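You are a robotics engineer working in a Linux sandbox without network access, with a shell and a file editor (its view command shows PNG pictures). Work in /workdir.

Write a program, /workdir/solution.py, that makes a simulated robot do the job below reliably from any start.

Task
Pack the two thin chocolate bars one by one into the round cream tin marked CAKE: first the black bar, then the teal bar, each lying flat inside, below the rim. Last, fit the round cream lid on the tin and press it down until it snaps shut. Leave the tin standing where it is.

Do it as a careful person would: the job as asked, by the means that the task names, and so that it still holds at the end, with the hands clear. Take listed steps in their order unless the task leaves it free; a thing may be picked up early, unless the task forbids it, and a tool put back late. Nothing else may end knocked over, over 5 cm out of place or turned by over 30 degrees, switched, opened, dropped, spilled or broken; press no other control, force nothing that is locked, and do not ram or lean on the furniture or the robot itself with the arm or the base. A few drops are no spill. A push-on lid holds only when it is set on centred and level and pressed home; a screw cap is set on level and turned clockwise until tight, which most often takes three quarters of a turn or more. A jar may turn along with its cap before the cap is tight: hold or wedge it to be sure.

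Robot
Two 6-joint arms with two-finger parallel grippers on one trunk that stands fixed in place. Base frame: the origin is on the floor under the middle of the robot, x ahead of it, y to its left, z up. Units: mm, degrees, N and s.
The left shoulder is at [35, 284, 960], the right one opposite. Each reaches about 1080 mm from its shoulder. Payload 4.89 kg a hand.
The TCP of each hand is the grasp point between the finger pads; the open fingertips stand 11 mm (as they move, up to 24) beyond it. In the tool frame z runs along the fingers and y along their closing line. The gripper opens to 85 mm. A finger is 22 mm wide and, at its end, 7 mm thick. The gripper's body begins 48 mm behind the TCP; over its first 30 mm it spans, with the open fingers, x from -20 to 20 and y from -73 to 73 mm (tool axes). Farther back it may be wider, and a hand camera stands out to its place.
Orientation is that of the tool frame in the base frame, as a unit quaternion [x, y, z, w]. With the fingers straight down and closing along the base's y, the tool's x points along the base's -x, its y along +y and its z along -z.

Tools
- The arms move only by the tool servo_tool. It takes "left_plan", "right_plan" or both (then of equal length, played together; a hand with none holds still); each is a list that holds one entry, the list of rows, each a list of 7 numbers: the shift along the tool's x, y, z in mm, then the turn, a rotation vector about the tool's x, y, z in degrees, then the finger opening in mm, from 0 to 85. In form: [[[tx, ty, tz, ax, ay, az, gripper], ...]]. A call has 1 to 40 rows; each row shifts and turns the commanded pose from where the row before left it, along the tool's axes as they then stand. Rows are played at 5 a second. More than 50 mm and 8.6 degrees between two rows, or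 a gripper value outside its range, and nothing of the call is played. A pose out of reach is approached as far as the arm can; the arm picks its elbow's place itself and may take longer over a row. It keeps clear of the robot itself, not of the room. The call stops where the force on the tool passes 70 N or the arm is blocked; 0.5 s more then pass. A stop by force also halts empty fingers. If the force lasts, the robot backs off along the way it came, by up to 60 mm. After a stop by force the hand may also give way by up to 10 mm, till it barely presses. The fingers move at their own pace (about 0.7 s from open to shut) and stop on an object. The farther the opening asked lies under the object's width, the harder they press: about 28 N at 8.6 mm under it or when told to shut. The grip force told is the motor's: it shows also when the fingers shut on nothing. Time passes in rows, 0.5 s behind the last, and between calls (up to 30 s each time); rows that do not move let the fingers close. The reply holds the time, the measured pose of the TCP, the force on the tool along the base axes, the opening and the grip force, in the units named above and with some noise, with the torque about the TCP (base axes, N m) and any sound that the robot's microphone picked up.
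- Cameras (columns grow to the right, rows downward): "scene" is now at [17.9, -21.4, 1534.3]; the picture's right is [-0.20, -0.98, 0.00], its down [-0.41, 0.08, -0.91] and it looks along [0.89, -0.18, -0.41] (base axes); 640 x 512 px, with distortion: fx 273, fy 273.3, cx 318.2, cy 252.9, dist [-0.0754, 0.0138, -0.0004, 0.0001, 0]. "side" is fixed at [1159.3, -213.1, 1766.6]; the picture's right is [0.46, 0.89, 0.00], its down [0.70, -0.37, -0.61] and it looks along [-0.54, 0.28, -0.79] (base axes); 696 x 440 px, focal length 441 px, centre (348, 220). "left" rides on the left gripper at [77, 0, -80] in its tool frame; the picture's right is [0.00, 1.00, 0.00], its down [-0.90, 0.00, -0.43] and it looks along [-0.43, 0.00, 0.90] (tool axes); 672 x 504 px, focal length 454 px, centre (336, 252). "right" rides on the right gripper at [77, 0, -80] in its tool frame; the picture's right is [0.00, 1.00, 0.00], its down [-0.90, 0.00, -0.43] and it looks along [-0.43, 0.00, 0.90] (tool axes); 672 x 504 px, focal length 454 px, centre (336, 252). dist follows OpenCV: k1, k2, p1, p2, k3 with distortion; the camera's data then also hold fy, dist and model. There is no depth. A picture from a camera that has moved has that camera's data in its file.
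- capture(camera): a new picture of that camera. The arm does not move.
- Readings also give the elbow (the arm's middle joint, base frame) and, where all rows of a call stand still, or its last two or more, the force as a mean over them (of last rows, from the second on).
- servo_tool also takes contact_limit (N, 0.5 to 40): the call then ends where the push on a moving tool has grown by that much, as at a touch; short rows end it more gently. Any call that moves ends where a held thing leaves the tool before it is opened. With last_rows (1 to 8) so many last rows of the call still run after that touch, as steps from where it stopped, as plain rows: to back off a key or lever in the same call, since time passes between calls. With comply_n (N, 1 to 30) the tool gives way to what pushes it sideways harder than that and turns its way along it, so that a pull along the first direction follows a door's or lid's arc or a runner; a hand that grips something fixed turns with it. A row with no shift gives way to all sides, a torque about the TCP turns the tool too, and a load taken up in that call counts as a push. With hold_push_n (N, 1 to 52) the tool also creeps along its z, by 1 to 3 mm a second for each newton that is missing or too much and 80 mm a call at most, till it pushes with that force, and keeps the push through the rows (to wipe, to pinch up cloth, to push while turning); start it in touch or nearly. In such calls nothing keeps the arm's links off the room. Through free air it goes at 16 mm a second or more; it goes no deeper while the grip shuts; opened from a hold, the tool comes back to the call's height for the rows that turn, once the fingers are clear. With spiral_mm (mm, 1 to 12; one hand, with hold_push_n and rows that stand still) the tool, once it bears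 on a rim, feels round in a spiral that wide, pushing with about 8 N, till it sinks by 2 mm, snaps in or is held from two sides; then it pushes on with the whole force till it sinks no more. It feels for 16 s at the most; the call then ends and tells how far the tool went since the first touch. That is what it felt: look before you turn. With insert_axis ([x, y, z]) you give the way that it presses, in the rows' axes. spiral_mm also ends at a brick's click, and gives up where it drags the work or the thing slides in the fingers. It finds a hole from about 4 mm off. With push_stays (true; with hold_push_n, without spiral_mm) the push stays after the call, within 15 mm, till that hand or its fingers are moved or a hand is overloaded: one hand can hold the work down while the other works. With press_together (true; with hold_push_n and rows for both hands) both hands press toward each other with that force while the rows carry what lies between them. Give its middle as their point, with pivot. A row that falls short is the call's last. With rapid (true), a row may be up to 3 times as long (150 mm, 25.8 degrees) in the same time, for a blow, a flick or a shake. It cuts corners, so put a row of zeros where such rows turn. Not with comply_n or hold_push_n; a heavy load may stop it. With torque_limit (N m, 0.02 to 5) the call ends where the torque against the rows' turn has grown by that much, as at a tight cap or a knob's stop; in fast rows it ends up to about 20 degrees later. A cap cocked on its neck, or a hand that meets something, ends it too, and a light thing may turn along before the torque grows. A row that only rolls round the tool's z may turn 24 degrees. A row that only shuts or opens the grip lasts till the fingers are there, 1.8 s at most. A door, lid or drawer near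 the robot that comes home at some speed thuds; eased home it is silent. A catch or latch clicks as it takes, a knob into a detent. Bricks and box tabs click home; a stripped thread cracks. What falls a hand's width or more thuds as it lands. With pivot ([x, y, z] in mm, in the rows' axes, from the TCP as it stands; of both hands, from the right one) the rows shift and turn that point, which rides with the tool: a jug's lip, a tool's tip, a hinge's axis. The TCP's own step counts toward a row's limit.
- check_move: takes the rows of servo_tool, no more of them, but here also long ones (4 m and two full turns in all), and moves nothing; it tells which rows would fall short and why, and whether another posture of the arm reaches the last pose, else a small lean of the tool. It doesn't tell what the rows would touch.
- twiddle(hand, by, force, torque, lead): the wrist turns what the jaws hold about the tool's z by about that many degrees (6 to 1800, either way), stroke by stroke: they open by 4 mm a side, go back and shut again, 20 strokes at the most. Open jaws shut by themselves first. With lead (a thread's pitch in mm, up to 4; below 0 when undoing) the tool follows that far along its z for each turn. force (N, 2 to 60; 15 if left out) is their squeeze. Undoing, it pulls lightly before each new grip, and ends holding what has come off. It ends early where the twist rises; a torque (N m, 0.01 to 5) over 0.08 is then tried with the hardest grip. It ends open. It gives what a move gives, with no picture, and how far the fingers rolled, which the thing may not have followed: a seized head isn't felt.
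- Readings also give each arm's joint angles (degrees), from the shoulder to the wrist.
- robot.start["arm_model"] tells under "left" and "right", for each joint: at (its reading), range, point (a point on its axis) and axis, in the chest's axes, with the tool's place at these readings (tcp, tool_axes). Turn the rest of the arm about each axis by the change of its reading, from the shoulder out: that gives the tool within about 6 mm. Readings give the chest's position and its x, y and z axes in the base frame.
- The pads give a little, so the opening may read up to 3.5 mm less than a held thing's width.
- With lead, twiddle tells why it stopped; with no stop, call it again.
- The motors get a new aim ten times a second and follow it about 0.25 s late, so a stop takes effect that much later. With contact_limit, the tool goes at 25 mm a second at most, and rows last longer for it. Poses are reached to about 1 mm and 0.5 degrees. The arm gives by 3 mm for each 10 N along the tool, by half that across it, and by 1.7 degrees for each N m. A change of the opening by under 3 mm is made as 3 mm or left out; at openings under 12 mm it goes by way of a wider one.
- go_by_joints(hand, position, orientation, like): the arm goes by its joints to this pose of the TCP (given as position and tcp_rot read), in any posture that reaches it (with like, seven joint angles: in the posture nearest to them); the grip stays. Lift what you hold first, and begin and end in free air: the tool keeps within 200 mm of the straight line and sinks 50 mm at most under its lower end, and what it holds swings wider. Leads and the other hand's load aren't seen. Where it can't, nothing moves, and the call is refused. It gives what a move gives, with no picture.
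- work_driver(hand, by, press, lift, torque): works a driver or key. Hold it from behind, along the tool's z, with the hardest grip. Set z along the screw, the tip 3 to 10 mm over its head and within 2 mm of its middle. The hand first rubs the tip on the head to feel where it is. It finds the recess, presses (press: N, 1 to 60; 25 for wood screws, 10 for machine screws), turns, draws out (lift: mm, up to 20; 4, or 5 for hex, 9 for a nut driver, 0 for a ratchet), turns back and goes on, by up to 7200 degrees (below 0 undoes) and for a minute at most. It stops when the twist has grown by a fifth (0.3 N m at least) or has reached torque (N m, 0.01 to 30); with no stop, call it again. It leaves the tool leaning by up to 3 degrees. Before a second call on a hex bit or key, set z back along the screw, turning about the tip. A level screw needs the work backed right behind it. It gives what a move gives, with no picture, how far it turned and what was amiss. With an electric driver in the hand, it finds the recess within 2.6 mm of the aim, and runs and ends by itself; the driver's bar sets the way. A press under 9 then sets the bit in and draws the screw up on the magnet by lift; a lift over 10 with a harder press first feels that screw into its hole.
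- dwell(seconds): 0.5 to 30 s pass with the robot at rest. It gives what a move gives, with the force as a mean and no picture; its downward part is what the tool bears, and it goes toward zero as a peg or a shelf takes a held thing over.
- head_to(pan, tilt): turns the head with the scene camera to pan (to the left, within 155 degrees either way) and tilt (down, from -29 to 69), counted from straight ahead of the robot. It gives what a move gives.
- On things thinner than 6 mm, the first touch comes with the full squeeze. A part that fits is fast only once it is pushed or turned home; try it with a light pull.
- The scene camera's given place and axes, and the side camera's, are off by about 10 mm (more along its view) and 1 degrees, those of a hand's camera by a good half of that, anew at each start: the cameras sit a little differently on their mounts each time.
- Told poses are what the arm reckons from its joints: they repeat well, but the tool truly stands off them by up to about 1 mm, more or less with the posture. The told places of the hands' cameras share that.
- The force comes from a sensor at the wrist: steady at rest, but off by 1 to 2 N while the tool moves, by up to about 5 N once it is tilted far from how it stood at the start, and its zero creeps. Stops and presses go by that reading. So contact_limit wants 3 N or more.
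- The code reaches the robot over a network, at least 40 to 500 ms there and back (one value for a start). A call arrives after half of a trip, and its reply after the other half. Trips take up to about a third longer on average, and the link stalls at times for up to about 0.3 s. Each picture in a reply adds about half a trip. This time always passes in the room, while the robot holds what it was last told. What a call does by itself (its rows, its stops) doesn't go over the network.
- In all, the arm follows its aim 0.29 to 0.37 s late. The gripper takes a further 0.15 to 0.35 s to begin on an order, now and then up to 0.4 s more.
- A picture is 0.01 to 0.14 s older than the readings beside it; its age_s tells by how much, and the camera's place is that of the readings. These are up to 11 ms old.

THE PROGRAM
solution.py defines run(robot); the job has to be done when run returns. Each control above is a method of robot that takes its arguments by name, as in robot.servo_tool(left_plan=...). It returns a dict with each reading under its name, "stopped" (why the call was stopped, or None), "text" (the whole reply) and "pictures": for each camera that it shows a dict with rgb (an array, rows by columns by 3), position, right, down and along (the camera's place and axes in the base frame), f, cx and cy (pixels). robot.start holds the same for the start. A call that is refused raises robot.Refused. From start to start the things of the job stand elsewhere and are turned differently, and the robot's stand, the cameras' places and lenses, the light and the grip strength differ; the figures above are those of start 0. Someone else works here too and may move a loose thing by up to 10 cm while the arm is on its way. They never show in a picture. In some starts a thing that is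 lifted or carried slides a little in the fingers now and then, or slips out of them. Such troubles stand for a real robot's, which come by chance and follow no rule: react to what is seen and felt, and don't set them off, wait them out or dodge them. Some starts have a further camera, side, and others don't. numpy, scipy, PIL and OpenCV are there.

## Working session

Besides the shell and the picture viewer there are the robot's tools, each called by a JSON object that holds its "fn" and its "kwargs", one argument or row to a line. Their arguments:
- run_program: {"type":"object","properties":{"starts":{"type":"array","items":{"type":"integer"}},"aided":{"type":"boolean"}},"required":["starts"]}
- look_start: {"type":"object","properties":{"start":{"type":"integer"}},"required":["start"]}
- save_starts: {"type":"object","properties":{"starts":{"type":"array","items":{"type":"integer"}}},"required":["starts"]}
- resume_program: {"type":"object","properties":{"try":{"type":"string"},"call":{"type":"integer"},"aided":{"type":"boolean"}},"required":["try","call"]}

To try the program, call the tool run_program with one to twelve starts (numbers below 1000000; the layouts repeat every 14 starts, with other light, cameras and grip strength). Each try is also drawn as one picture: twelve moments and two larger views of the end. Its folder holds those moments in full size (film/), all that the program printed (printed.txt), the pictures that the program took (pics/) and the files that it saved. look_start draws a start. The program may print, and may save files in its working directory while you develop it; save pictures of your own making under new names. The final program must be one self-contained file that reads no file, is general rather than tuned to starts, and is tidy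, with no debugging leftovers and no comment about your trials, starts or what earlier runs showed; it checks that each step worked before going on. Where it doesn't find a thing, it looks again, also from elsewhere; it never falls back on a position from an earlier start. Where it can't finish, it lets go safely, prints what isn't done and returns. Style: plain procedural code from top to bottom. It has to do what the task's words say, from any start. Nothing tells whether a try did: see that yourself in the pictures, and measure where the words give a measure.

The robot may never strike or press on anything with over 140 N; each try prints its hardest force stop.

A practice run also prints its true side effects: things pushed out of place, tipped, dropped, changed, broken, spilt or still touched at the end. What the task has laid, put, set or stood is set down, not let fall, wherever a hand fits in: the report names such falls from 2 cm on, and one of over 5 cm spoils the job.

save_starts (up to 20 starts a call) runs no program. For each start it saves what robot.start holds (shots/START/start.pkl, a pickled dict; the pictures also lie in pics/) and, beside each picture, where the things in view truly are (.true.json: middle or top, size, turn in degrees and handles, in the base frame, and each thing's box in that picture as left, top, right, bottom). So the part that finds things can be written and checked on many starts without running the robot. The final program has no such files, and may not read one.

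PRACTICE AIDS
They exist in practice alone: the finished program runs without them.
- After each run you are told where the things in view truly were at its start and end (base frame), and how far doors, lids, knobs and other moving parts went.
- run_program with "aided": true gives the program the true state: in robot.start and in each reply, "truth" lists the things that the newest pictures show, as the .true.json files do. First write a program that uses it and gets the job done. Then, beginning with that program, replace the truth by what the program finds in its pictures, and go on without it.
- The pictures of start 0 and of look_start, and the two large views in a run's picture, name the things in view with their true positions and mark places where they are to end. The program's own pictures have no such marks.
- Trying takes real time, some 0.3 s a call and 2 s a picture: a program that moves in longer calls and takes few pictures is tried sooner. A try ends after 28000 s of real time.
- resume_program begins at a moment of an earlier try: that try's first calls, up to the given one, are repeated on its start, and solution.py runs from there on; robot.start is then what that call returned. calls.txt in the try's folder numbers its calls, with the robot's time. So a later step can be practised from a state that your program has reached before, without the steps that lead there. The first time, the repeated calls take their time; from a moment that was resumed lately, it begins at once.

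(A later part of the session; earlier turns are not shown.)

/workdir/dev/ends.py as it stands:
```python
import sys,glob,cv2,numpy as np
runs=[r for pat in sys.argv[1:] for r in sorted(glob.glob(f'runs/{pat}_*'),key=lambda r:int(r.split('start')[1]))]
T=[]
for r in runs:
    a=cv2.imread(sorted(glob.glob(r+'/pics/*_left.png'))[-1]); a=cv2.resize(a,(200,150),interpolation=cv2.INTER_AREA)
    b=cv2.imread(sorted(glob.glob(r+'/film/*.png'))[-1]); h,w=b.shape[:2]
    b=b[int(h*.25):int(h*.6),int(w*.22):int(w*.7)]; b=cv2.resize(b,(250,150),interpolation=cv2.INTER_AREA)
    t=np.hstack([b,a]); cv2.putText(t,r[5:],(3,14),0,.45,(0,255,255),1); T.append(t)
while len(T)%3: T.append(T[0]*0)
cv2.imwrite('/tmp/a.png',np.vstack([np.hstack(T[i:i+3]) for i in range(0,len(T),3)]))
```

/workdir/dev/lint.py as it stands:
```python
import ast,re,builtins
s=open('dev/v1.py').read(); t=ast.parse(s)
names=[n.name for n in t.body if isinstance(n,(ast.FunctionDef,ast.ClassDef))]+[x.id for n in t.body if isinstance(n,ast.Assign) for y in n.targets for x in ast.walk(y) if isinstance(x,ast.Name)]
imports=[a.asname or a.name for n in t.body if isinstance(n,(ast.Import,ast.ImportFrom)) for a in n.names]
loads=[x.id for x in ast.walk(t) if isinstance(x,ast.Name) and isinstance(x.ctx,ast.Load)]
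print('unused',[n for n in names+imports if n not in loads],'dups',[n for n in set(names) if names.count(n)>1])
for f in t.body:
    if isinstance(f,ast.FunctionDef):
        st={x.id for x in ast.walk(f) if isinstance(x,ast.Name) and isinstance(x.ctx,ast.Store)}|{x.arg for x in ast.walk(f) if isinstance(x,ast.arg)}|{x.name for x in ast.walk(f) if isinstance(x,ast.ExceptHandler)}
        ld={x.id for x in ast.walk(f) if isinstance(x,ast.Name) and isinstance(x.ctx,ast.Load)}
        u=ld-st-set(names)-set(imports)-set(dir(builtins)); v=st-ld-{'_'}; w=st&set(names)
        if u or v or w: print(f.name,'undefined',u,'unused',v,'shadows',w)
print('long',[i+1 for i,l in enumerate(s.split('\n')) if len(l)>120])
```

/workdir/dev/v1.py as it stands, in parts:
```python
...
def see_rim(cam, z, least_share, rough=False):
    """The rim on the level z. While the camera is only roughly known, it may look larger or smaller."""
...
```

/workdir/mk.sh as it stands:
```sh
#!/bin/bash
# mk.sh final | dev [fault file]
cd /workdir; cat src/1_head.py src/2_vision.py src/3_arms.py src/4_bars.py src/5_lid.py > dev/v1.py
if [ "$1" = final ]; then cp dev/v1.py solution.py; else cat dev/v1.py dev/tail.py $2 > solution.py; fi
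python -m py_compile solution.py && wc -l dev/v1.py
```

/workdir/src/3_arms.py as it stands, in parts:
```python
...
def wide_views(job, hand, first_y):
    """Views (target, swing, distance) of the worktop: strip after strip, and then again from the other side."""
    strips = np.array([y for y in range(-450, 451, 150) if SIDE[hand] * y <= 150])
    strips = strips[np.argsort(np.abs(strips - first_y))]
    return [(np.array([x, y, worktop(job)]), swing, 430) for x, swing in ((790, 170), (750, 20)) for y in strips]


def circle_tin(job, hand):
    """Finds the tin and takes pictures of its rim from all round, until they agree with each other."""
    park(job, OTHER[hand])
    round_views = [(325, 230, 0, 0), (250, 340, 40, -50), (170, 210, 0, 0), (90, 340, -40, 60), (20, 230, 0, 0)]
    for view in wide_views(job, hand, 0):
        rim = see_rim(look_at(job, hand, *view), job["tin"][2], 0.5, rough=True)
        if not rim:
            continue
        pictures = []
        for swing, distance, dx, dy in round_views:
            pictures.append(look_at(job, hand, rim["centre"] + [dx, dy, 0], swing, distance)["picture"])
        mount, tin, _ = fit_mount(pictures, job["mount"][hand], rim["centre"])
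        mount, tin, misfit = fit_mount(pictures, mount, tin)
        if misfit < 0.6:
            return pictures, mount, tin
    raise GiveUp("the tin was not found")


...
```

```bash
cd /workdir && cat src/5_lid.py; ls dev runs | head -100
```

```text
# ---------------------------------------------------------------- the lid

def is_shut(job, lid):
    """Whether the lid was heard to snap and is seen to sit level on the rim."""
    height = lid[0][2] - job["tin"][2] - LID_OVER_RIM
    return job["snapped"] and over_tin(job, lid[0]) and tilt_of(lid[1]) < 3 and abs(height) < 4.5


def post_watch(job, hand):
    """Posts a hand aside of the tin, where its camera sees the rim under a held lid."""
    azimuth = 68 * SIDE[hand]
    travel(job, hand, viewing_pose(job["tin"] - 60 * towards(azimuth), tool_axes(azimuth, 70), 330))


def sight_tin(job, hand):
    """Measures the open tin with this hand's camera, and notes how the posted hand's camera differs."""
    for height in (120, 200, 300):
        travel(job, hand, (job["tin"] + height * UP, tool_axes(outward(hand, job["tin"]) + 180, 0)))
        if note_tin(job, look(job, hand)):
            post_watch(job, OTHER[hand])
            watched = see_tin(job, look(job, OTHER[hand]), 0.25)
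            if watched is not None:
                job["watch_offset"] = watched - job["tin"]
            return


def follow_tin(job, posted_hand):
    """Updates the tin's place if the posted hand sees that it has shifted."""
    watched = see_tin(job, look(job, posted_hand), 0.25)
    if watched is not None and apart(watched - job["watch_offset"], job["tin"]) > 1.5:
        job["tin"] = watched - job["watch_offset"]


def shutting_pose(job, hold):
    return compose((job["tin"] + LID_OVER_RIM * UP, np.eye(3)), hold)


def plan_knob_grasp(job, lid):
    """A hand and a hold on the knob, as upright as the reach to both lid and tin allows."""
    hands = ("right", "left") if lid[0][1] < job["tin"][1] - TIN_RADIUS else ("left", "right")
    for hand, tilt, swing in itertools.product(hands, (0, 8, 16, 24), (0, -30, 30, -60, 60)):
        axes = tool_axes(outward(hand, job["tin"]) + 180 + swing, -tilt)
        above_lid = LID_DOME + 4 + FINGER_HALF_WIDTH * sine(tilt)
        hold = above_lid * UP - fingertip(2 * KNOB_WIDTH) * axes[:, 2], axes
        tool = compose(lid, hold)
        if reachable(hand, tool, shifted(tool, 35 * lid[1][:, 2]), shifted(shutting_pose(job, hold), 36 * UP)):
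            return hand, hold
    raise GiveUp("the lid is out of reach")


def check_lid_hold(job, hand, hold):
    """The hold on the lid as a picture shows it now, for the lid may have slid in the fingers."""
    expected = held_pose(job, hand, hold)
    lid = fit_lid(look(job, hand), expected, 0.1)
    return hold_on(job, hand, lid) if lid and near(lid, expected, 15, 15) else hold


def press_lid(job, hand, shut):
    """Feels the held lid onto the rim; if it goes down, lets go of the knob and presses the lid home."""
    if not job["snapped"]:
        down = [float(value) for value in -tool_pose(job, hand)[1][2]]
        play(job, hand, np.zeros((4, 6)), hold_push_n=25, spiral_mm=7, insert_axis=down)
    if not job["snapped"] and tool_pose(job, hand)[0][2] > shut[0][2] + 3.5:
        return False
    set_opening(job, hand, 2 * KNOB_WIDTH)
    move(job, hand, shifted(tool_pose(job, hand), -30 * UP), step=1.5, contact_limit=30)
    return True


def fit_lid_on_tin(job, hand, hold):
    """Lifts the held lid, brings it over the tin, sets it on and presses it home."""
    job["snapped"] = False
    lift(job, hand, hold, LID_RADIUS)
    for _ in range(8):
        if not holding(job, hand):
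            break
        hold = check_lid_hold(job, hand, hold)
        if over_tin(job, tool_pose(job, hand)[0]):
            follow_tin(job, OTHER[hand])
        shut = shutting_pose(job, hold)
        above = shifted(shut, (carrying_level(job) - job["tin"][2] - LID_OVER_RIM) * UP)
        if near(tool_pose(job, hand), above, 1.5, 1):
            touch = feel_down(job, hand, shut, UP, 8)
            if holding(job, hand) and touch is not None and touch < 18 and press_lid(job, hand, shut):
                break
        if holding(job, hand):
            settle_at(job, hand, above)
    job["poses"]["lid"] = held_pose(job, hand, hold)
    put_back(job, hand)


def close_tin(job):
    """Fits the lid, and takes it up again until it is both heard and seen to be shut."""
    seen = None
    for _ in range(12):
        lid = seen or find(job, "lid")
        if is_shut(job, lid):
            return
        hand, hold = plan_knob_grasp(job, lid)
        park(job, OTHER[hand])
        if apart(lid[0], job["tin"]) > 1.9 * TIN_RADIUS:
            sight_tin(job, hand)
        else:
            post_watch(job, OTHER[hand])
        set_opening(job, hand, 2 * KNOB_WIDTH)
        stopped = travel(job, hand, shifted(compose(lid, hold), 45 * lid[1][:, 2]))
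        seen = None if stopped else see(job, look(job, hand), "lid")
        if seen and near(seen, lid, 6, 4) and not is_shut(job, seen):
            if take_hold(job, hand, compose(seen, hold), seen[1][:, 2], tilt_of(seen[1]) < 2, KNOB_WIDTH):
                fit_lid_on_tin(job, hand, hold_on(job, hand, seen))
            seen = None
        if job["opening"][hand] < OPEN:
            let_go(job, hand)
    if not is_shut(job, find(job, "lid")):
        raise GiveUp("the lid did not snap shut")


# ---------------------------------------------------------------- the job

def run(robot):
    job = {
        "robot": robot,
        "reading": robot.start,
        "opening": {"left": OPEN, "right": OPEN},              # as last asked for
        "parked": set(),
        "taken_at": {},                                        # where each hand last took hold
        "mount": {"left": np.zeros(6), "right": np.zeros(6)},  # corrections of the hand cameras
        "tin": (USUAL_WORKTOP + TIN_HEIGHT) * UP,
        "watch_offset": np.zeros(3),                           # between the two cameras' views of the tin
        "poses": {},                                           # the last known poses of bars and lid
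        "prints": {},
        "snapped": False,
    }
    to_do = ["pack the black bar", "pack the teal bar", "shut the lid"]
    try:
        calibrate(job)
        job["found_at"] = np.array([find(job, "teal")[0], find(job, "black")[0]])
        for colour in ("black", "teal"):
            pack_bar(job, colour)
            to_do.pop(0)
        close_tin(job)
        print("Both bars lie in the tin, and the lid has snapped shut.")
    except (GiveUp, robot.Refused) as reason:
        print(f"Stopped, because {reason}. Not done: {', '.join(to_do)}.")
    for hand in ("left", "right"):
        if job["opening"][hand] < OPEN:
            put_back(job, hand)
        park(job, hand)
dev:
M.pkl
baseline_013.py
drops.py
ends.py
exp1.py
exp2.py
exp3.py
exp4.py
f_drop.py
f_liddrop.py
f_many.py
f_mix.py
f_rightlid.py
f_spiral.py
head_log.py
lib0.py
lint.py
mont.py
pk2png.py
src_before_tidy
summ.py
t.py
t_bar.py
t_cal.py
t_cal2.py
t_lid.py
t_lid2.py
t_plan.py
t_plan2.py
tail.py
v1.py
vis0.py
z.py

runs:
003_start8
004_start14
004_start15
004_start16
004_start17
004_start19
004_start23
005_start10
005_start11
005_start19
005_start23
005_start3
005_start4
005_start6
005_start7
006_start3
007_start3
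008_start3
009_start0
009_start1
009_start12
009_start13
009_start14
009_start16
009_start19
009_start2
009_start23
009_start5
009_start7
009_start9
010_start0
010_start1
010_start2
010_start7
010_start9
011_start0
011_start1
011_start10
011_start2
011_start3
011_start4
011_start6
011_start7
011_start8
011_start9
012_start0
012_start1
012_start2
012_start3
012_start4
012_start5
012_start6
012_start7
012_start8
012_start9
013_start100
013_start101
013_start102
013_start103
013_start104
013_start105
013_start106
013_start107
013_start108
```

```bash
cd /workdir && python - <<'E'
p='src/3_arms.py'
s=open(p).read()
s=s.replace("""    for view in wide_views(job, hand, 0):
        rim = see_rim(""","""    for attempt, view in enumerate(wide_views(job, hand, 0)):
        rim = see_rim(""")
s=s.replace("if misfit < 0.6:","if misfit < 0.6 + 0.1 * attempt:")
open(p,'w').write(s)
E
./mk.sh dev && python dev/lint.py; cat dev/tail.py; cat dev/summ.py
```

```text
1139 dev/v1.py
unused ['run'] dups []
long []


# ======== development harness (not part of the final program)
import builtins, pickle, time, functools
np.set_printoptions(precision=1,suppress=True,linewidth=250)
DEV={'depth':0,'n':0,'truth':None}
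def log(*a):
    with open('log.txt','a') as f: builtins.print('  '*DEV['depth']+' '.join(str(x) for x in a),file=f)
def fmt(v):
    if isinstance(v,tuple) and len(v)==2 and isinstance(v[1],np.ndarray) and v[1].shape==(3,3):
        t=tilt_of(v[1]); return '<%s yaw%.1f tilt%.1f>'%(v[0],heading(v[1][:,0]),t if t<100 else t-180)
    if isinstance(v,(tuple,list)): return '('+','.join(fmt(x) for x in v)+')'
        if 'share' in v: return '{rim %s r%.1f s%.2f}'%(v['centre'],v['radius'],v['share'])
        return '.'
    if isinstance(v,float): return '%.2f'%v
    return str(v)[:60]
def traced(name,enter):
    f=globals()[name]
    @functools.wraps(f)
    def g(*a,**k):
        if enter: log('>',name,*[fmt(x) for x in a if not isinstance(x,dict)]); DEV['depth']+=1
        DEV.setdefault('stack',[]).append(name)
        try: r=f(*a,**k)
        finally: DEV['depth']-=enter; DEV['stack'].pop()
        if 'plan_slide' in DEV['stack'] or 'fit_mount' in DEV['stack'] or (name=='see_rim' and r is None): return r
        if r is not None or not enter: log('=',name,*([] if enter else [fmt(x) for x in a if isinstance(x,(str,float))]),'->',fmt(r))
        return r
    globals()[name]=g
for n in 'calibrate pack_bar find slide_bar lay_in_tin take_hold put_back close_tin sight_tin fit_lid_on_tin press_lid'.split(): traced(n,1)
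for n in 'see_rim fit_mount see_bar plan_grasp plan_slide check_bar_hold feel_down see_lid plan_knob_grasp check_lid_hold'.split(): traced(n,0)
class Spy:
    def __init__(s,robot): s.r=robot; s.start=robot.start; s.Refused=robot.Refused; s.last=robot.start
    def __getattr__(s,name):
        def call(**k):
            r=FAULT(s,name,k) if 'FAULT' in globals() else None
            if r is None: r=getattr(s.r,name)(**k)
            if name=='capture':
                DEV['n']+=1; DEV['truth']=r.get('truth')
                log('#pic',DEV['n'],k['camera'],*['[%s %s y%d t%d]'%(t['name'][:4],t['centre'],t['yaw'],t['tilt']) for t in r.get('truth',[]) if t['name'] in('chocolate bar','biscuit tin','lid')])
                pickle.dump({**s.last,**r,'mount':DEV['job']['mount'],'tin':DEV['job']['tin'],'prints':DEV['job']['prints']},open('snap_%03d.pkl'%DEV['n'],'wb'))
            else: s.last=r
            for l in r['text'].split('\n'):
                if name!='capture' and l and not l.startswith(('left_','right_','time_s','chest','head pan','left joints allow','right joints allow')) or 'heard' in l: log('!!',l[:110] if 'changed by as much' not in l else 'touch %s %s'%(r['left_ft_force'],r['right_ft_force']),'t=%s'%r.get('time_s'))
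            return r
        return call
_cal=calibrate
def calibrate(job):
    DEV['job']=job; _cal(job)
_run=run
def run(robot):
    t=time.process_time(); _run(Spy(robot)); log('cpu',time.process_time()-t)
import sys,glob,re
for pat in sys.argv[1:]:
  for run in sorted(glob.glob(f'runs/{pat}_*'),key=lambda r:(r[5:8],int(r.split('start')[1]))):
    L=open(run+'/log.txt').read().split('\n'); T='\n'.join(L)
    c=lambda s:T.count(s)
    pics=[l for l in L if '#pic' in l]
    odd=sorted(set(re.sub(r' t=.*','',l.strip())[3:50] for l in L if '!!' in l and 'touch' not in l and 'snap' not in l))
    fd=[l.split('-> ')[1] for l in L if '= feel_down' in l]
    last=[l for l in L if '= see_lid' in l][-1:] 
    print(run[5:],'pics',len(pics),'hold',c('> take_hold'),'fail',c('take_hold -> False'),'lay',c('> lay_in_tin'),'slide',c('> slide_bar'),'lid',c('> fit_lid_on_tin'),'press',c('> press_lid'),'snap',c('heard: snap'),'touch',' '.join(fd),'end',last[0].split('->')[1].split(']')[0][-6:]+last[0].split('tilt')[-1].join(' t') if last else '',odd)
    for l in L:
        if 'DROP' in l: print('      ',l.strip())
```

{"fn": "run_program", "kwargs": {
  "starts": [7,210,211,212,213,214,215,216,218,219,220,221],
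  "aided": true
}}

```text
start 7: the program ran to its end; ended at 232 s after 115 calls; force stops 0; side effects: none; picture: runs/018_start7/film.png
truly, at the start (base frame, mm): chocolate bar middle [800.0, -71.0, 887.0], turned 35.0 degrees; cake box top [820.0, 150.0, 884.0], turned -90.0 degrees; chocolate bar middle [813.0, -246.0, 887.0], turned 5.0 degrees; biscuit tin middle [820.0, 150.0, 922.0], turned -90.0 degrees
truly, at the end (base frame, mm): chocolate bar middle [820.0, 150.0, 891.0], turned 43.0 degrees; cake box top [820.0, 149.0, 884.0], turned -90.0 degrees; chocolate bar middle [820.0, 151.0, 903.0], turned 47.0 degrees; biscuit tin middle [820.0, 149.0, 922.0], turned -90.0 degrees; oven glove middle [756.0, -519.0, 894.0], turned -86.0 degrees
truly, parts that move: baking cupboard drawer slides from 0 (shut) to 475 (open) mm: 0 at the start, 0 to 0 on the way, 0 at the end; oven door turns from 0 (shut) to 88 (open) degrees: -0 at the start, -0 to -0 on the way, -0 at the end; crockery cupboard door turns from 0 (shut) to 108 (open) degrees: 0 at the start, 0 to 0 on the way, 0 at the end
Both bars lie in the tin, and the lid has snapped shut.

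start 210: the program ran to its end; ended at 303 s after 157 calls; force stops 0; side effects: none; picture: runs/018_start210/film.png
truly, at the start (base frame, mm): chocolate bar middle [820.0, -95.0, 887.0], turned 113.0 degrees; cake box top [809.0, 116.0, 884.0], turned 86.0 degrees; chocolate bar middle [754.0, -289.0, 887.0], turned -98.0 degrees; biscuit tin middle [809.0, 116.0, 922.0], turned 86.0 degrees; lid middle [840.0, 340.0, 897.0], turned -90.0 degrees
truly, at the end (base frame, mm): chocolate bar middle [807.0, 117.0, 891.0], turned 67.0 degrees; cake box top [807.0, 117.0, 884.0], turned 86.0 degrees; chocolate bar middle [807.0, 116.0, 903.0], turned -112.0 degrees; biscuit tin middle [807.0, 117.0, 922.0], turned 86.0 degrees
truly, parts that move: baking cupboard drawer slides from 0 (shut) to 475 (open) mm: 0 at the start, 0 to 0 on the way, 0 at the end; crockery cupboard door turns from 0 (shut) to 108 (open) degrees: 0 at the start, 0 to 0 on the way, 0 at the end
Both bars lie in the tin, and the lid has snapped shut.

start 211: the program ran to its end; ended at 247 s after 127 calls; force stops 0; side effects: none; picture: runs/018_start211/film.png
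truly, at the start (base frame, mm): chocolate bar middle [680.0, -207.0, 887.0], turned 91.0 degrees; cake box top [753.0, 11.0, 884.0], turned 0.0 degrees; chocolate bar middle [780.0, -300.0, 887.0], turned -90.0 degrees; biscuit tin middle [753.0, 11.0, 922.0], turned 0.0 degrees
truly, at the end (base frame, mm): chocolate bar middle [753.0, 12.0, 891.0], turned 76.0 degrees; cake box top [753.0, 11.0, 884.0], turned 0.0 degrees; chocolate bar middle [753.0, 9.0, 903.0], turned -101.0 degrees; biscuit tin middle [753.0, 11.0, 922.0], turned 0.0 degrees
truly, parts that move: baking cupboard drawer slides from 0 (shut) to 475 (open) mm: 0 at the start, 0 to 0 on the way, 0 at the end; oven door turns from 0 (shut) to 88 (open) degrees: -0 at the start, -0 to -0 on the way, -0 at the end; crockery cupboard door turns from 0 (shut) to 108 (open) degrees: 0 at the start, 0 to 0 on the way, 0 at the end
Both bars lie in the tin, and the lid has snapped shut.

start 212: the program ran to its end; ended at 258 s after 113 calls; force stops 0; side effects: none; picture: runs/018_start212/film.png
truly, at the start (base frame, mm): chocolate bar middle [742.0, -40.0, 887.0], turned 34.0 degrees; cake box top [820.0, 150.0, 884.0], turned -90.0 degrees; chocolate bar middle [721.0, -208.0, 887.0], turned 162.0 degrees; biscuit tin middle [820.0, 150.0, 922.0], turned -90.0 degrees; lid middle [790.0, 390.0, 897.0], turned -90.0 degrees
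truly, at the end (base frame, mm): chocolate bar middle [821.0, 151.0, 891.0], turned 50.0 degrees; cake box top [820.0, 150.0, 884.0], turned -90.0 degrees; chocolate bar middle [820.0, 151.0, 903.0], turned 50.0 degrees; biscuit tin middle [820.0, 150.0, 922.0], turned -90.0 degrees; oven glove middle [756.0, -519.0, 894.0], turned -86.0 degrees
truly, parts that move: baking cupboard drawer slides from 0 (shut) to 475 (open) mm: 0 at the start, 0 to 0 on the way, 0 at the end; crockery cupboard door turns from 0 (shut) to 108 (open) degrees: 0 at the start, 0 to 0 on the way, 0 at the end
Both bars lie in the tin, and the lid has snapped shut.

start 213: the program ran to its end; ended at 252 s after 114 calls; force stops 0; side effects: none; picture: runs/018_start213/film.png
truly, at the start (base frame, mm): chocolate bar middle [742.0, -121.0, 887.0], turned 91.0 degrees; cake box top [753.0, 100.0, 884.0], turned 17.0 degrees; chocolate bar middle [780.0, -300.0, 887.0], turned -90.0 degrees; biscuit tin middle [753.0, 100.0, 922.0], turned 17.0 degrees; lid middle [790.0, 340.0, 897.0], turned -90.0 degrees
truly, at the end (base frame, mm): chocolate bar middle [753.0, 101.0, 891.0], turned 91.0 degrees; cake box top [753.0, 100.0, 884.0], turned 17.0 degrees; chocolate bar middle [753.0, 99.0, 903.0], turned -68.0 degrees; biscuit tin middle [753.0, 100.0, 922.0], turned 17.0 degrees
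truly, parts that move: baking cupboard drawer slides from 0 (shut) to 475 (open) mm: 0 at the start, 0 to 0 on the way, 0 at the end; oven door turns from 0 (shut) to 88 (open) degrees: -0 at the start, -0 to -0 on the way, -0 at the end
Both bars lie in the tin, and the lid has snapped shut.

start 214: the program ran to its end; ended at 279 s after 137 calls; force stops 0; side effects: none; picture: runs/018_start214/film.png
truly, at the start (base frame, mm): chocolate bar middle [701.0, -116.0, 887.0], turned 102.0 degrees; cake box top [744.0, 110.0, 884.0], turned 88.0 degrees; chocolate bar middle [763.0, -317.0, 887.0], turned -145.0 degrees; biscuit tin middle [744.0, 110.0, 922.0], turned 88.0 degrees; lid middle [740.0, 340.0, 897.0], turned -90.0 degrees
truly, at the end (base frame, mm): chocolate bar middle [746.0, 111.0, 891.0], turned 78.0 degrees; cake box top [745.0, 111.0, 884.0], turned 88.0 degrees; chocolate bar middle [744.0, 110.0, 903.0], turned -89.0 degrees; biscuit tin middle [745.0, 111.0, 922.0], turned 88.0 degrees; oven glove middle [706.0, -569.0, 894.0], turned -86.0 degrees
truly, parts that move: baking cupboard drawer slides from 0 (shut) to 475 (open) mm: 0 at the start, 0 to 0 on the way, 0 at the end; oven door turns from 0 (shut) to 88 (open) degrees: -0 at the start, -0 to -0 on the way, -0 at the end; crockery cupboard door turns from 0 (shut) to 108 (open) degrees: 0 at the start, 0 to 0 on the way, 0 at the end
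Both bars lie in the tin, and the lid has snapped shut.

start 215: the program ran to its end; ended at 341 s after 146 calls; force stops 0; side effects: none; picture: runs/018_start215/film.png
truly, at the start (base frame, mm): chocolate bar middle [853.0, -94.0, 887.0], turned 146.0 degrees; cake box top [829.0, 109.0, 884.0], turned 1.0 degrees; chocolate bar middle [827.0, -290.0, 887.0], turned 178.0 degrees; biscuit tin middle [829.0, 109.0, 922.0], turned 1.0 degrees
truly, at the end (base frame, mm): chocolate bar middle [827.0, 110.0, 891.0], turned -163.0 degrees; cake box top [828.0, 109.0, 884.0], turned 1.0 degrees; chocolate bar middle [828.0, 111.0, 903.0], turned -161.0 degrees; biscuit tin middle [828.0, 109.0, 922.0], turned 1.0 degrees
truly, parts that move: baking cupboard drawer slides from 0 (shut) to 475 (open) mm: 0 at the start, 0 to 0 on the way, 0 at the end; oven door turns from 0 (shut) to 88 (open) degrees: -0 at the start, -0 to -0 on the way, -0 at the end; crockery cupboard door turns from 0 (shut) to 108 (open) degrees: 0 at the start, 0 to 0 on the way, 0 at the end
Both bars lie in the tin, and the lid has snapped shut.

start 216: the program ran to its end; ended at 255 s after 111 calls; force stops 0; side effects: none; picture: runs/018_start216/film.png
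truly, at the start (base frame, mm): chocolate bar middle [684.0, -103.0, 887.0], turned -178.0 degrees; cake box top [720.0, 139.0, 884.0], turned -9.0 degrees; chocolate bar middle [747.0, -249.0, 887.0], turned -21.0 degrees; biscuit tin middle [720.0, 139.0, 922.0], turned -9.0 degrees; lid middle [740.0, 390.0, 897.0], turned -90.0 degrees
truly, at the end (base frame, mm): chocolate bar middle [719.0, 139.0, 891.0], turned -162.0 degrees; chocolate bar middle [720.0, 138.0, 903.0], turned -85.0 degrees; biscuit tin middle [720.0, 139.0, 922.0], turned -8.0 degrees; oven glove middle [706.0, -519.0, 894.0], turned -86.0 degrees
truly, parts that move: baking cupboard drawer slides from 0 (shut) to 475 (open) mm: 0 at the start, 0 to 0 on the way, 0 at the end; oven door turns from 0 (shut) to 88 (open) degrees: -0 at the start, -0 to -0 on the way, -0 at the end; crockery cupboard door turns from 0 (shut) to 108 (open) degrees: 0 at the start, 0 to 0 on the way, 0 at the end
Both bars lie in the tin, and the lid has snapped shut.

start 218: the program ran to its end; ended at 237 s after 116 calls; force stops 0; side effects: none; picture: runs/018_start218/film.png
truly, at the start (base frame, mm): chocolate bar middle [730.0, -95.0, 887.0], turned 42.0 degrees; cake box top [820.0, 100.0, 884.0], turned -90.0 degrees; chocolate bar middle [746.0, -278.0, 887.0], turned 6.0 degrees; biscuit tin middle [820.0, 100.0, 922.0], turned -90.0 degrees
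truly, at the end (base frame, mm): chocolate bar middle [821.0, 101.0, 891.0], turned 66.0 degrees; cake box top [820.0, 101.0, 884.0], turned -90.0 degrees; chocolate bar middle [819.0, 100.0, 903.0], turned -114.0 degrees; biscuit tin middle [820.0, 101.0, 922.0], turned -90.0 degrees
truly, parts that move: baking cupboard drawer slides from 0 (shut) to 475 (open) mm: 0 at the start, 0 to 0 on the way, 0 at the end; oven door turns from 0 (shut) to 88 (open) degrees: -0 at the start, -0 to -0 on the way, -0 at the end; crockery cupboard door turns from 0 (shut) to 108 (open) degrees: 0 at the start, 0 to 0 on the way, 0 at the end
Both bars lie in the tin, and the lid has snapped shut.

start 219: the program ran to its end; ended at 297 s after 122 calls; force stops 0; side effects: none; picture: runs/018_start219/film.png
truly, at the start (base frame, mm): chocolate bar middle [794.0, -182.0, 887.0], turned 180.0 degrees; cake box top [814.0, 49.0, 884.0], turned 80.0 degrees; chocolate bar middle [741.0, -367.0, 887.0], turned 82.0 degrees; biscuit tin middle [814.0, 49.0, 922.0], turned 80.0 degrees
truly, at the end (base frame, mm): chocolate bar middle [813.0, 49.0, 891.0], turned -172.0 degrees; cake box top [814.0, 49.0, 884.0], turned 80.0 degrees; chocolate bar middle [814.0, 50.0, 903.0], turned 82.0 degrees; biscuit tin middle [814.0, 49.0, 922.0], turned 80.0 degrees
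truly, parts that move: baking cupboard drawer slides from 0 (shut) to 475 (open) mm: 0 at the start, 0 to 0 on the way, 0 at the end; oven door turns from 0 (shut) to 88 (open) degrees: -0 at the start, -0 to -0 on the way, -0 at the end; crockery cupboard door turns from 0 (shut) to 108 (open) degrees: 0 at the start, 0 to 0 on the way, 0 at the end
Both bars lie in the tin, and the lid has snapped shut.

start 220: the program ran to its end; ended at 248 s after 119 calls; force stops 0; side effects: none; picture: runs/018_start220/film.png
truly, at the start (base frame, mm): chocolate bar middle [748.0, -131.0, 887.0], turned 155.0 degrees; cake box top [768.0, 67.0, 884.0], turned 100.0 degrees; chocolate bar middle [742.0, -307.0, 887.0], turned -48.0 degrees; biscuit tin middle [768.0, 67.0, 922.0], turned 100.0 degrees
truly, at the end (base frame, mm): chocolate bar middle [768.0, 68.0, 891.0], turned 83.0 degrees; cake box top [768.0, 67.0, 884.0], turned 100.0 degrees; chocolate bar middle [768.0, 66.0, 903.0], turned -96.0 degrees; biscuit tin middle [768.0, 67.0, 922.0], turned 100.0 degrees
truly, parts that move: baking cupboard drawer slides from 0 (shut) to 475 (open) mm: 0 at the start, 0 to 0 on the way, 0 at the end; oven door turns from 0 (shut) to 88 (open) degrees: -0 at the start, -0 to -0 on the way, -0 at the end; crockery cupboard door turns from 0 (shut) to 108 (open) degrees: 0 at the start, 0 to 0 on the way, 0 at the end
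Both bars lie in the tin, and the lid has snapped shut.

start 221: the program ran to its end; ended at 252 s after 116 calls; force stops 0; side effects: none; picture: runs/018_start221/film.png
truly, at the start (base frame, mm): chocolate bar middle [761.0, -147.0, 887.0], turned -120.0 degrees; cake box top [781.0, 74.0, 884.0], turned 10.0 degrees; chocolate bar middle [768.0, -326.0, 887.0], turned 4.0 degrees; biscuit tin middle [781.0, 74.0, 922.0], turned 10.0 degrees
truly, at the end (base frame, mm): chocolate bar middle [781.0, 72.0, 891.0], turned -96.0 degrees; cake box top [780.0, 73.0, 884.0], turned 10.0 degrees; chocolate bar middle [781.0, 75.0, 903.0], turned 84.0 degrees; biscuit tin middle [780.0, 73.0, 922.0], turned 10.0 degrees
truly, parts that move: baking cupboard drawer slides from 0 (shut) to 475 (open) mm: 0 at the start, 0 to 0 on the way, 0 at the end; oven door turns from 0 (shut) to 88 (open) degrees: -0 at the start, -0 to -0 on the way, -0 at the end; crockery cupboard door turns from 0 (shut) to 108 (open) degrees: 0 at the start, 0 to 0 on the way, 0 at the end
Both bars lie in the tin, and the lid has snapped shut.
```

```bash
cd /workdir && python dev/summ.py 018; python dev/ends.py 018
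```

```text
018_start7 pics 37 hold 3 fail 0 lay 2 slide 0 lid 1 press 1 snap 1 touch -6.06 -0.49 -5.96 0.04 -6.76 1.58 end  969.1 1.0>t ['stopped in row 4 (left hand): it sank and bears']
018_start210 pics 46 hold 5 fail 0 lay 4 slide 0 lid 1 press 1 snap 2 touch -3.82 None 0.18 -3.72 -3.62 -0.36 -5.37 0.13 end  967.5 0.5>t ['heard: pop', 'stopped in row 5 (right hand): the held thing l', 'stopped in row 6 (right hand): the held thing l']
018_start211 pics 42 hold 3 fail 0 lay 2 slide 0 lid 1 press 1 snap 1 touch -2.64 0.02 -2.24 -0.83 -2.78 2.31 end  965.8 0.2>t ['stopped in row 4 (left hand): it sank and bears']
018_start212 pics 36 hold 3 fail 0 lay 2 slide 0 lid 1 press 1 snap 1 touch -3.69 0.10 -3.39 -0.59 -4.00 1.09 end  966.5 0.3>t ['stopped in row 4 (left hand): it sank and bears']
018_start213 pics 36 hold 3 fail 0 lay 2 slide 0 lid 1 press 1 snap 1 touch -3.45 -0.07 -3.55 0.44 -5.25 -0.15 end  968.2 0.4>t []
018_start214 pics 39 hold 5 fail 0 lay 4 slide 0 lid 1 press 1 snap 1 touch -2.17 -2.17 -2.27 -0.24 -1.97 -0.14 -3.03 2.04 end  966.  0.2>t ['stopped in row 4 (left hand): it sank and bears', 'stopped in row 5 (right hand): the held thing l']
018_start215 pics 40 hold 5 fail 0 lay 4 slide 0 lid 1 press 1 snap 1 touch -4.25 -4.05 -3.95 0.71 -4.25 1.12 -4.37 1.08 end  967.3 0.5>t ['stopped in row 4 (left hand): it sank and bears', 'stopped in row 5 (right hand): the held thing l']
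018_start216 pics 35 hold 3 fail 0 lay 2 slide 0 lid 1 press 1 snap 1 touch -3.65 -0.57 -3.65 0.62 -4.59 -0.92 end  967.3 0.1>t []
018_start218 pics 37 hold 3 fail 0 lay 2 slide 0 lid 1 press 1 snap 1 touch -3.20 -0.23 -3.30 0.48 -3.79 1.11 end  967.  0.2>t ['stopped in row 4 (left hand): it sank and bears']
018_start219 pics 35 hold 3 fail 0 lay 2 slide 0 lid 1 press 1 snap 1 touch -3.30 0.41 -3.30 -1.03 -4.28 1.75 end  966.2 0.1>t ['stopped in row 4 (left hand): it sank and bears']
018_start220 pics 37 hold 3 fail 0 lay 2 slide 0 lid 1 press 1 snap 1 touch -2.92 -0.09 -2.42 -0.40 -3.30 1.23 end  966.4 0.3>t ['stopped in row 4 (left hand): it sank and bears']
018_start221 pics 37 hold 3 fail 0 lay 2 slide 0 lid 1 press 1 snap 1 touch -4.45 -0.75 -4.75 0.16 -5.73 1.59 end  968.4 0.7>t ['stopped in row 4 (left hand): it sank and bears']
```

View /tmp/a.png

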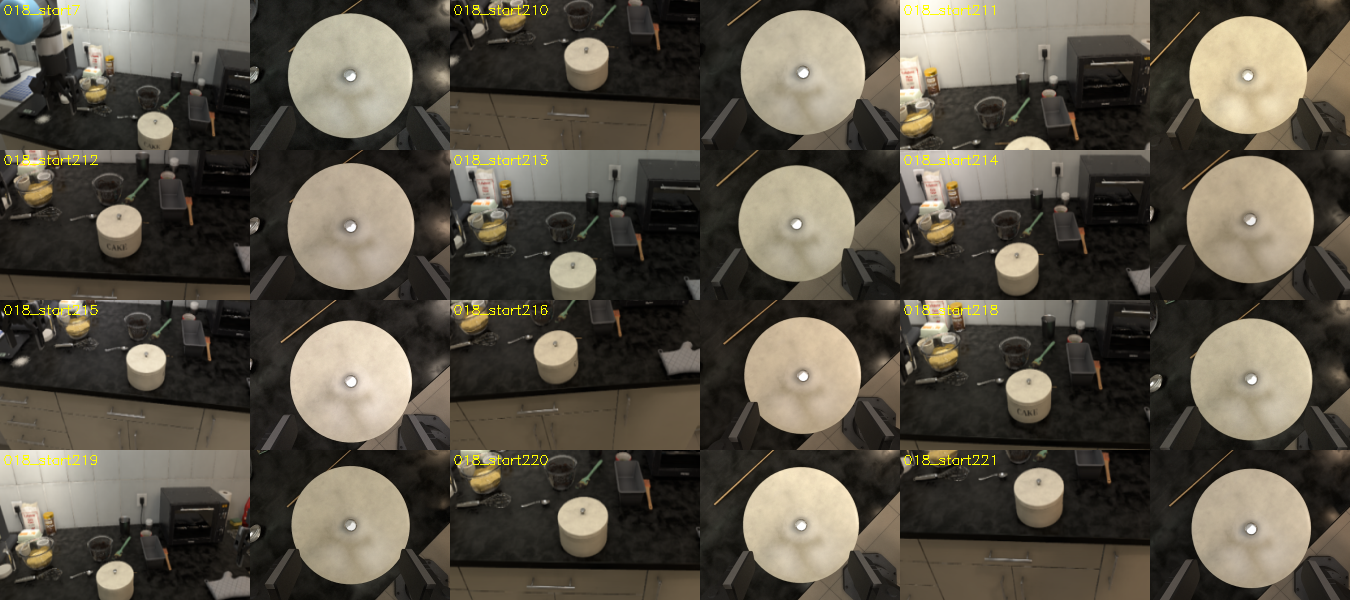

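```bash
cd /workdir && grep -n "" runs/018_start210/log.txt | sed -n '45,175p' | cut -c1-200
```

```text
45:  = take_hold -> True
46:  > lay_in_tin right black <[ 0.4 -0.4  5.7] yaw0.2 tilt-21.8>
47:    #pic 19 right [choc [821.0, -94.0, 994.0] y113 t0] [choc [754.0, -289.0, 887.0] y-98 t0] [bisc [809.0, 116.0, 922.0] y86 t0] [lid [840.0, 340.0, 897.0] y-90 t0]
48:    = check_bar_hold right black -> <[0.  1.3 5.9] yaw0.0 tilt-22.4>
49:    !! stopped in row 6 (right hand): the held thing left the tool; the commanded pose is now the measured one t=100.7
50:  = lay_in_tin -> False
51:  > find black
52:    #pic 20 right [choc [822.0, -47.0, 926.0] y99 t32] [choc [754.0, -289.0, 887.0] y-98 t0] [bisc [809.0, 116.0, 922.0] y86 t0] [lid [840.0, 340.0, 897.0] y-90 t0]
53:    = see_rim 964.70 0.40 -> {rim [809.9 117.7 964.7] r97.5 s0.64}
54:    = see_bar black -> None
55:    #pic 21 right [choc [822.0, -47.0, 926.0] y99 t32] [choc [754.0, -289.0, 887.0] y-98 t0] [bisc [809.0, 116.0, 922.0] y86 t0] [lid [840.0, 340.0, 897.0] y-90 t0]
56:    = see_rim 964.70 0.40 -> {rim [810.2 117.8 964.7] r97.5 s0.87}
57:    = see_bar black -> <[826.  -48.9 928.4] yaw99.6 tilt33.1>
58:    #pic 22 right [choc [822.0, -47.0, 926.0] y99 t32] [choc [754.0, -289.0, 887.0] y-98 t0] [bisc [809.0, 116.0, 922.0] y86 t0] [lid [840.0, 340.0, 897.0] y-90 t0]
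59:    = see_bar black -> <[824.3 -49.2 931.2] yaw99.1 tilt32.5>
60:  = find -> <[824.3 -49.2 931.2] yaw99.1 tilt32.5>
61:  = plan_grasp black -> (right,<[0.  0.  5.3] yaw0.0 tilt-22.0>)
62:  #pic 23 right [choc [822.0, -47.0, 926.0] y99 t32] [choc [754.0, -289.0, 887.0] y-98 t0] [bisc [809.0, 116.0, 922.0] y86 t0] [lid [840.0, 340.0, 897.0] y-90 t0]
63:  = see_bar black -> <[824.1 -49.1 931. ] yaw99.3 tilt31.7>
64:  > take_hold right <[824.5 -51.9 935.5] yaw99.5 tilt-53.7> [ 0.1 -0.5  0.9] False 76
65:    = feel_down right -> None
66:  = take_hold -> True
67:  > lay_in_tin right black <[ 0.  -0.1  4.8] yaw0.3 tilt-22.2>
68:    #pic 24 right [choc [823.0, -46.0, 1040.0] y98 t32] [choc [754.0, -289.0, 887.0] y-98 t0] [bisc [809.0, 116.0, 922.0] y86 t0] [lid [840.0, 340.0, 897.0] y-90 t0]
69:    = check_bar_hold right black -> <[0.2 1.2 4.8] yaw0.5 tilt-22.4>
70:    = see_rim 964.70 0.20 -> {rim [809.3 118.3 964.7] r97.5 s0.59}
71:    #pic 25 right [choc [808.0, 117.0, 995.0] y74 t0] [choc [754.0, -289.0, 887.0] y-98 t0] [bisc [809.0, 116.0, 922.0] y86 t0] [lid [840.0, 340.0, 897.0] y-90 t0]
72:    = check_bar_hold right black -> <[-0.3  1.1  5.2] yaw0.4 tilt-22.4>
73:    = see_rim 964.70 0.20 -> {rim [810.5 117.4 964.7] r97.5 s0.56}
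74:    #pic 26 right [choc [809.0, 118.0, 995.0] y66 t0] [choc [754.0, -289.0, 887.0] y-98 t0] [bisc [809.0, 116.0, 922.0] y86 t0] [lid [840.0, 340.0, 897.0] y-90 t0]
75:    = check_bar_hold right black -> <[-0.5  0.8  4.8] yaw0.3 tilt-22.3>
76:    = see_rim 964.70 0.20 -> {rim [810.4 117.7 964.7] r97.5 s0.54}
77:    !! touch [-0.3, -0.2, -0.3] [-0.2, 0.1, -0.1] t=155.2
78:    = feel_down right -> 0.18
79:  = lay_in_tin -> True
80:  > find black
81:    #pic 27 right [choc [809.0, 116.0, 891.0] y66 t0] [choc [754.0, -289.0, 887.0] y-98 t0] [bisc [809.0, 116.0, 922.0] y86 t0] [lid [840.0, 340.0, 897.0] y-90 t0]
82:    = see_rim 964.70 0.40 -> {rim [810.2 117.9 964.7] r97.5 s0.62}
83:    = see_bar black -> <[809.8 117.3 897.2] yaw67.0 tilt0.0>
84:  = find -> <[809.8 117.3 897.2] yaw67.0 tilt0.0>
85:  = plan_grasp black -> (right,<[0.  0.  5.3] yaw0.0 tilt-22.0>)
86:> pack_bar teal
87:  > find teal
88:    #pic 28 right [choc [809.0, 116.0, 891.0] y66 t0] [choc [754.0, -289.0, 887.0] y-98 t0] [bisc [809.0, 116.0, 922.0] y86 t0]
89:    = see_bar teal -> <[ 756.2 -286.9  893.2] yaw-97.3 tilt0.0>
90:  = find -> <[ 756.2 -286.9  893.2] yaw-97.3 tilt0.0>
91:  = plan_grasp teal -> (right,<[0.  0.  5.3] yaw180.0 tilt-22.0>)
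92:  #pic 29 right [choc [809.0, 116.0, 891.0] y66 t0] [choc [754.0, -289.0, 887.0] y-98 t0] [bisc [809.0, 116.0, 922.0] y86 t0]
93:  = see_bar teal -> <[ 756.5 -286.2  893.2] yaw-97.4 tilt0.0>
94:  > take_hold right <[ 756.5 -286.2  898.5] yaw82.6 tilt-22.0> [0. 0. 1.] True 76
95:    !! touch [0.3, 0.2, 0.3] [-0.7, 0.5, 0.7] t=175.3
96:    = feel_down right -> -3.72
97:  = take_hold -> True
98:  > lay_in_tin right teal <[ 0.6 -0.2  5.3] yaw179.8 tilt-22.0>
99:    !! stopped in row 5 (right hand): the held thing left the tool; the commanded pose is now the measured one t=181.4
100:  = lay_in_tin -> False
101:  > find teal
102:    #pic 30 right [choc [809.0, 116.0, 891.0] y66 t0] [choc [755.0, -289.0, 887.0] y-97 t0] [bisc [809.0, 116.0, 922.0] y86 t0]
103:    = see_bar teal -> <[ 757.1 -286.6  893.2] yaw-96.4 tilt0.0>
104:  = find -> <[ 757.1 -286.6  893.2] yaw-96.4 tilt0.0>
105:  = plan_grasp teal -> (right,<[0.  0.  5.3] yaw180.0 tilt-22.0>)
106:  #pic 31 right [choc [809.0, 116.0, 891.0] y66 t0] [choc [755.0, -289.0, 887.0] y-97 t0] [bisc [809.0, 116.0, 922.0] y86 t0]
107:  = see_bar teal -> <[ 757.4 -285.9  893.2] yaw-96.4 tilt0.0>
108:  > take_hold right <[ 757.4 -285.9  898.5] yaw83.6 tilt-22.0> [-0. -0.  1.] True 76
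109:    !! touch [0.2, 0.0, 0.3] [-0.4, 0.5, 1.4] t=199.3
110:    = feel_down right -> -3.62
111:  = take_hold -> True
112:  > lay_in_tin right teal <[-0.7 -0.2  6. ] yaw179.6 tilt-21.9>
113:    #pic 32 right [choc [809.0, 116.0, 891.0] y66 t0] [choc [756.0, -289.0, 995.0] y-97 t0] [bisc [809.0, 116.0, 922.0] y86 t0]
114:    = check_bar_hold right teal -> <[-1.  -1.2  6.7] yaw179.7 tilt-22.0>
115:    #pic 33 right [choc [809.0, 116.0, 891.0] y66 t0] [choc [809.0, 116.0, 995.0] y-105 t2] [bisc [809.0, 116.0, 922.0] y86 t0] [lid [840.0, 340.0, 897.0] y-90 t0]
116:    = check_bar_hold right teal -> <[ 0.  -0.6  7.3] yaw178.8 tilt-23.6>
117:    = see_rim 964.70 0.20 -> {rim [810.3 117.7 964.7] r97.5 s0.58}
118:    #pic 34 right [choc [809.0, 116.0, 891.0] y66 t0] [choc [808.0, 115.0, 996.0] y-112 t1] [bisc [809.0, 116.0, 922.0] y86 t0] [lid [840.0, 340.0, 897.0] y-90 t0]
119:    = check_bar_hold right teal -> <[-0.  -0.8  7.1] yaw178.7 tilt-23.6>
120:    = see_rim 964.70 0.20 -> {rim [810.5 117.6 964.7] r97.5 s0.59}
121:    !! touch [0.0, -0.5, -0.1] [-1.2, 0.3, 0.7] t=215.5
122:    = feel_down right -> -0.36
123:  = lay_in_tin -> True
124:  > find teal
125:    #pic 35 right [choc [809.0, 116.0, 891.0] y66 t0] [choc [809.0, 115.0, 903.0] y-112 t1] [bisc [809.0, 116.0, 922.0] y86 t0] [lid [840.0, 340.0, 897.0] y-90 t0]
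126:    = see_rim 964.70 0.40 -> {rim [810.2 117.8 964.7] r97.5 s0.61}
127:    = see_bar teal -> <[810.3 117.9 910.2] yaw-111.6 tilt0.0>
128:  = find -> <[810.3 117.9 910.2] yaw-111.6 tilt0.0>
129:  = plan_grasp teal -> (left,<[0.  0.  5.3] yaw0.0 tilt-22.0>)
130:> close_tin
131:  > find lid
132:    #pic 36 left [choc [809.0, 116.0, 891.0] y66 t0] [choc [809.0, 115.0, 903.0] y-112 t1] [bisc [809.0, 116.0, 922.0] y86 t0] [lid [840.0, 340.0, 897.0] y-90 t0]
133:    = see_lid 880.20 -> <[840.9 340.6 896.2] yaw0.0 tilt0.0>
134:    #pic 37 left [choc [809.0, 116.0, 891.0] y66 t0] [choc [809.0, 115.0, 903.0] y-112 t1] [bisc [809.0, 116.0, 922.0] y86 t0] [lid [840.0, 340.0, 897.0] y-90 t0]
135:    = see_lid 880.20 -> <[841.  339.3 896.7] yaw-0.0 tilt0.0>
136:  = find -> <[841.  339.3 896.7] yaw-0.0 tilt0.0>
137:  = plan_knob_grasp -> (left,<[ 0.   0.  28.6] yaw158.1 tilt0.0>)
138:  > sight_tin left
139:    #pic 38 left [choc [809.0, 116.0, 891.0] y66 t0] [choc [809.0, 115.0, 903.0] y-112 t1] [bisc [809.0, 116.0, 922.0] y86 t0] [lid [840.0, 340.0, 897.0] y-90 t0]
140:    = see_rim 964.70 0.40 -> {rim [809.6 115.5 964.7] r97.5 s0.79}
141:    #pic 39 right [choc [809.0, 116.0, 891.0] y66 t0] [choc [809.0, 115.0, 903.0] y-112 t1] [bisc [809.0, 116.0, 922.0] y86 t0] [lid [840.0, 340.0, 897.0] y-90 t0]
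142:    = see_rim 964.70 0.25 -> {rim [809.3 118.8 964.7] r97.5 s0.62}
143:  #pic 40 left [choc [809.0, 116.0, 891.0] y66 t0] [choc [809.0, 115.0, 903.0] y-112 t1] [bisc [809.0, 116.0, 922.0] y86 t0] [lid [840.0, 340.0, 897.0] y-90 t0]
144:  = see_lid 880.20 -> <[840.8 339.5 896.6] yaw0.0 tilt0.0>
145:  > take_hold left <[840.8 339.5 925.3] yaw158.1 tilt-0.0> [-0.  0.  1.] True 22
146:    !! touch [-0.7, 0.0, 1.2] [-0.3, 0.8, 0.2] t=260.7
147:    = feel_down left -> -5.37
148:  = take_hold -> True
149:  > fit_lid_on_tin left <[-0.1  0.2 27.8] yaw157.7 tilt-0.1>
150:    #pic 41 left [choc [809.0, 116.0, 891.0] y66 t0] [choc [809.0, 115.0, 903.0] y-112 t1] [bisc [809.0, 116.0, 922.0] y86 t0] [lid [840.0, 340.0, 1002.0] y-90 t0]
151:    = check_lid_hold left -> <[-0.1  0.2 27.8] yaw157.7 tilt-0.1>
152:    #pic 42 left [choc [809.0, 116.0, 891.0] y66 t0] [choc [809.0, 115.0, 903.0] y-112 t1] [bisc [809.0, 116.0, 922.0] y86 t0] [lid [809.0, 116.0, 1000.0] y-92 t2]
153:    = check_lid_hold left -> <[-1.3  1.4 29.8] yaw157.7 tilt-2.4>
154:    #pic 43 right [choc [809.0, 116.0, 891.0] y66 t0] [choc [809.0, 115.0, 903.0] y-112 t1] [bisc [809.0, 116.0, 922.0] y86 t0] [lid [809.0, 116.0, 1000.0] y-92 t2]
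155:    = see_rim 964.70 0.25 -> {rim [808.9 118.2 964.7] r97.5 s0.41}
156:    #pic 44 left [choc [809.0, 116.0, 891.0] y66 t0] [choc [809.0, 115.0, 903.0] y-112 t1] [bisc [809.0, 116.0, 922.0] y86 t0] [lid [808.0, 117.0, 1001.0] y-92 t1]
157:    = check_lid_hold left -> <[-1.4  2.2 30.2] yaw157.7 tilt-2.6>
158:    #pic 45 right [choc [809.0, 116.0, 891.0] y66 t0] [choc [809.0, 115.0, 903.0] y-112 t1] [bisc [809.0, 116.0, 922.0] y86 t0] [lid [808.0, 117.0, 1001.0] y-92 t1]
159:    = see_rim 964.70 0.25 -> {rim [808.8 118.2 964.7] r97.5 s0.41}
160:    !! heard: snap t=275.1
161:    !! touch [0.3, -0.5, -2.0] [0.1, 1.6, 0.2] t=275.1
162:    = feel_down left -> 0.13
163:    > press_lid left <[808.2 117.6 997.9] yaw157.7 tilt-2.6>
164:      !! heard: pop t=276.8
165:      !! heard: snap t=281.6
166:      !! touch [-2.4, 0.7, 7.1] [-0.2, 1.2, 0.3] t=281.6
167:    = press_lid -> True
168:    > put_back left
169:  > find lid
170:    #pic 46 left [choc [807.0, 117.0, 891.0] y67 t0] [choc [807.0, 116.0, 903.0] y-112 t1] [bisc [807.0, 117.0, 922.0] y86 t0] [lid [807.0, 117.0, 968.0] y-92 t0]
171:    = see_lid 880.20 -> <[808.  116.8 967.5] yaw0.0 tilt0.5>
172:  = find -> <[808.  116.8 967.5] yaw0.0 tilt0.5>
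173:cpu 12.816807441
```

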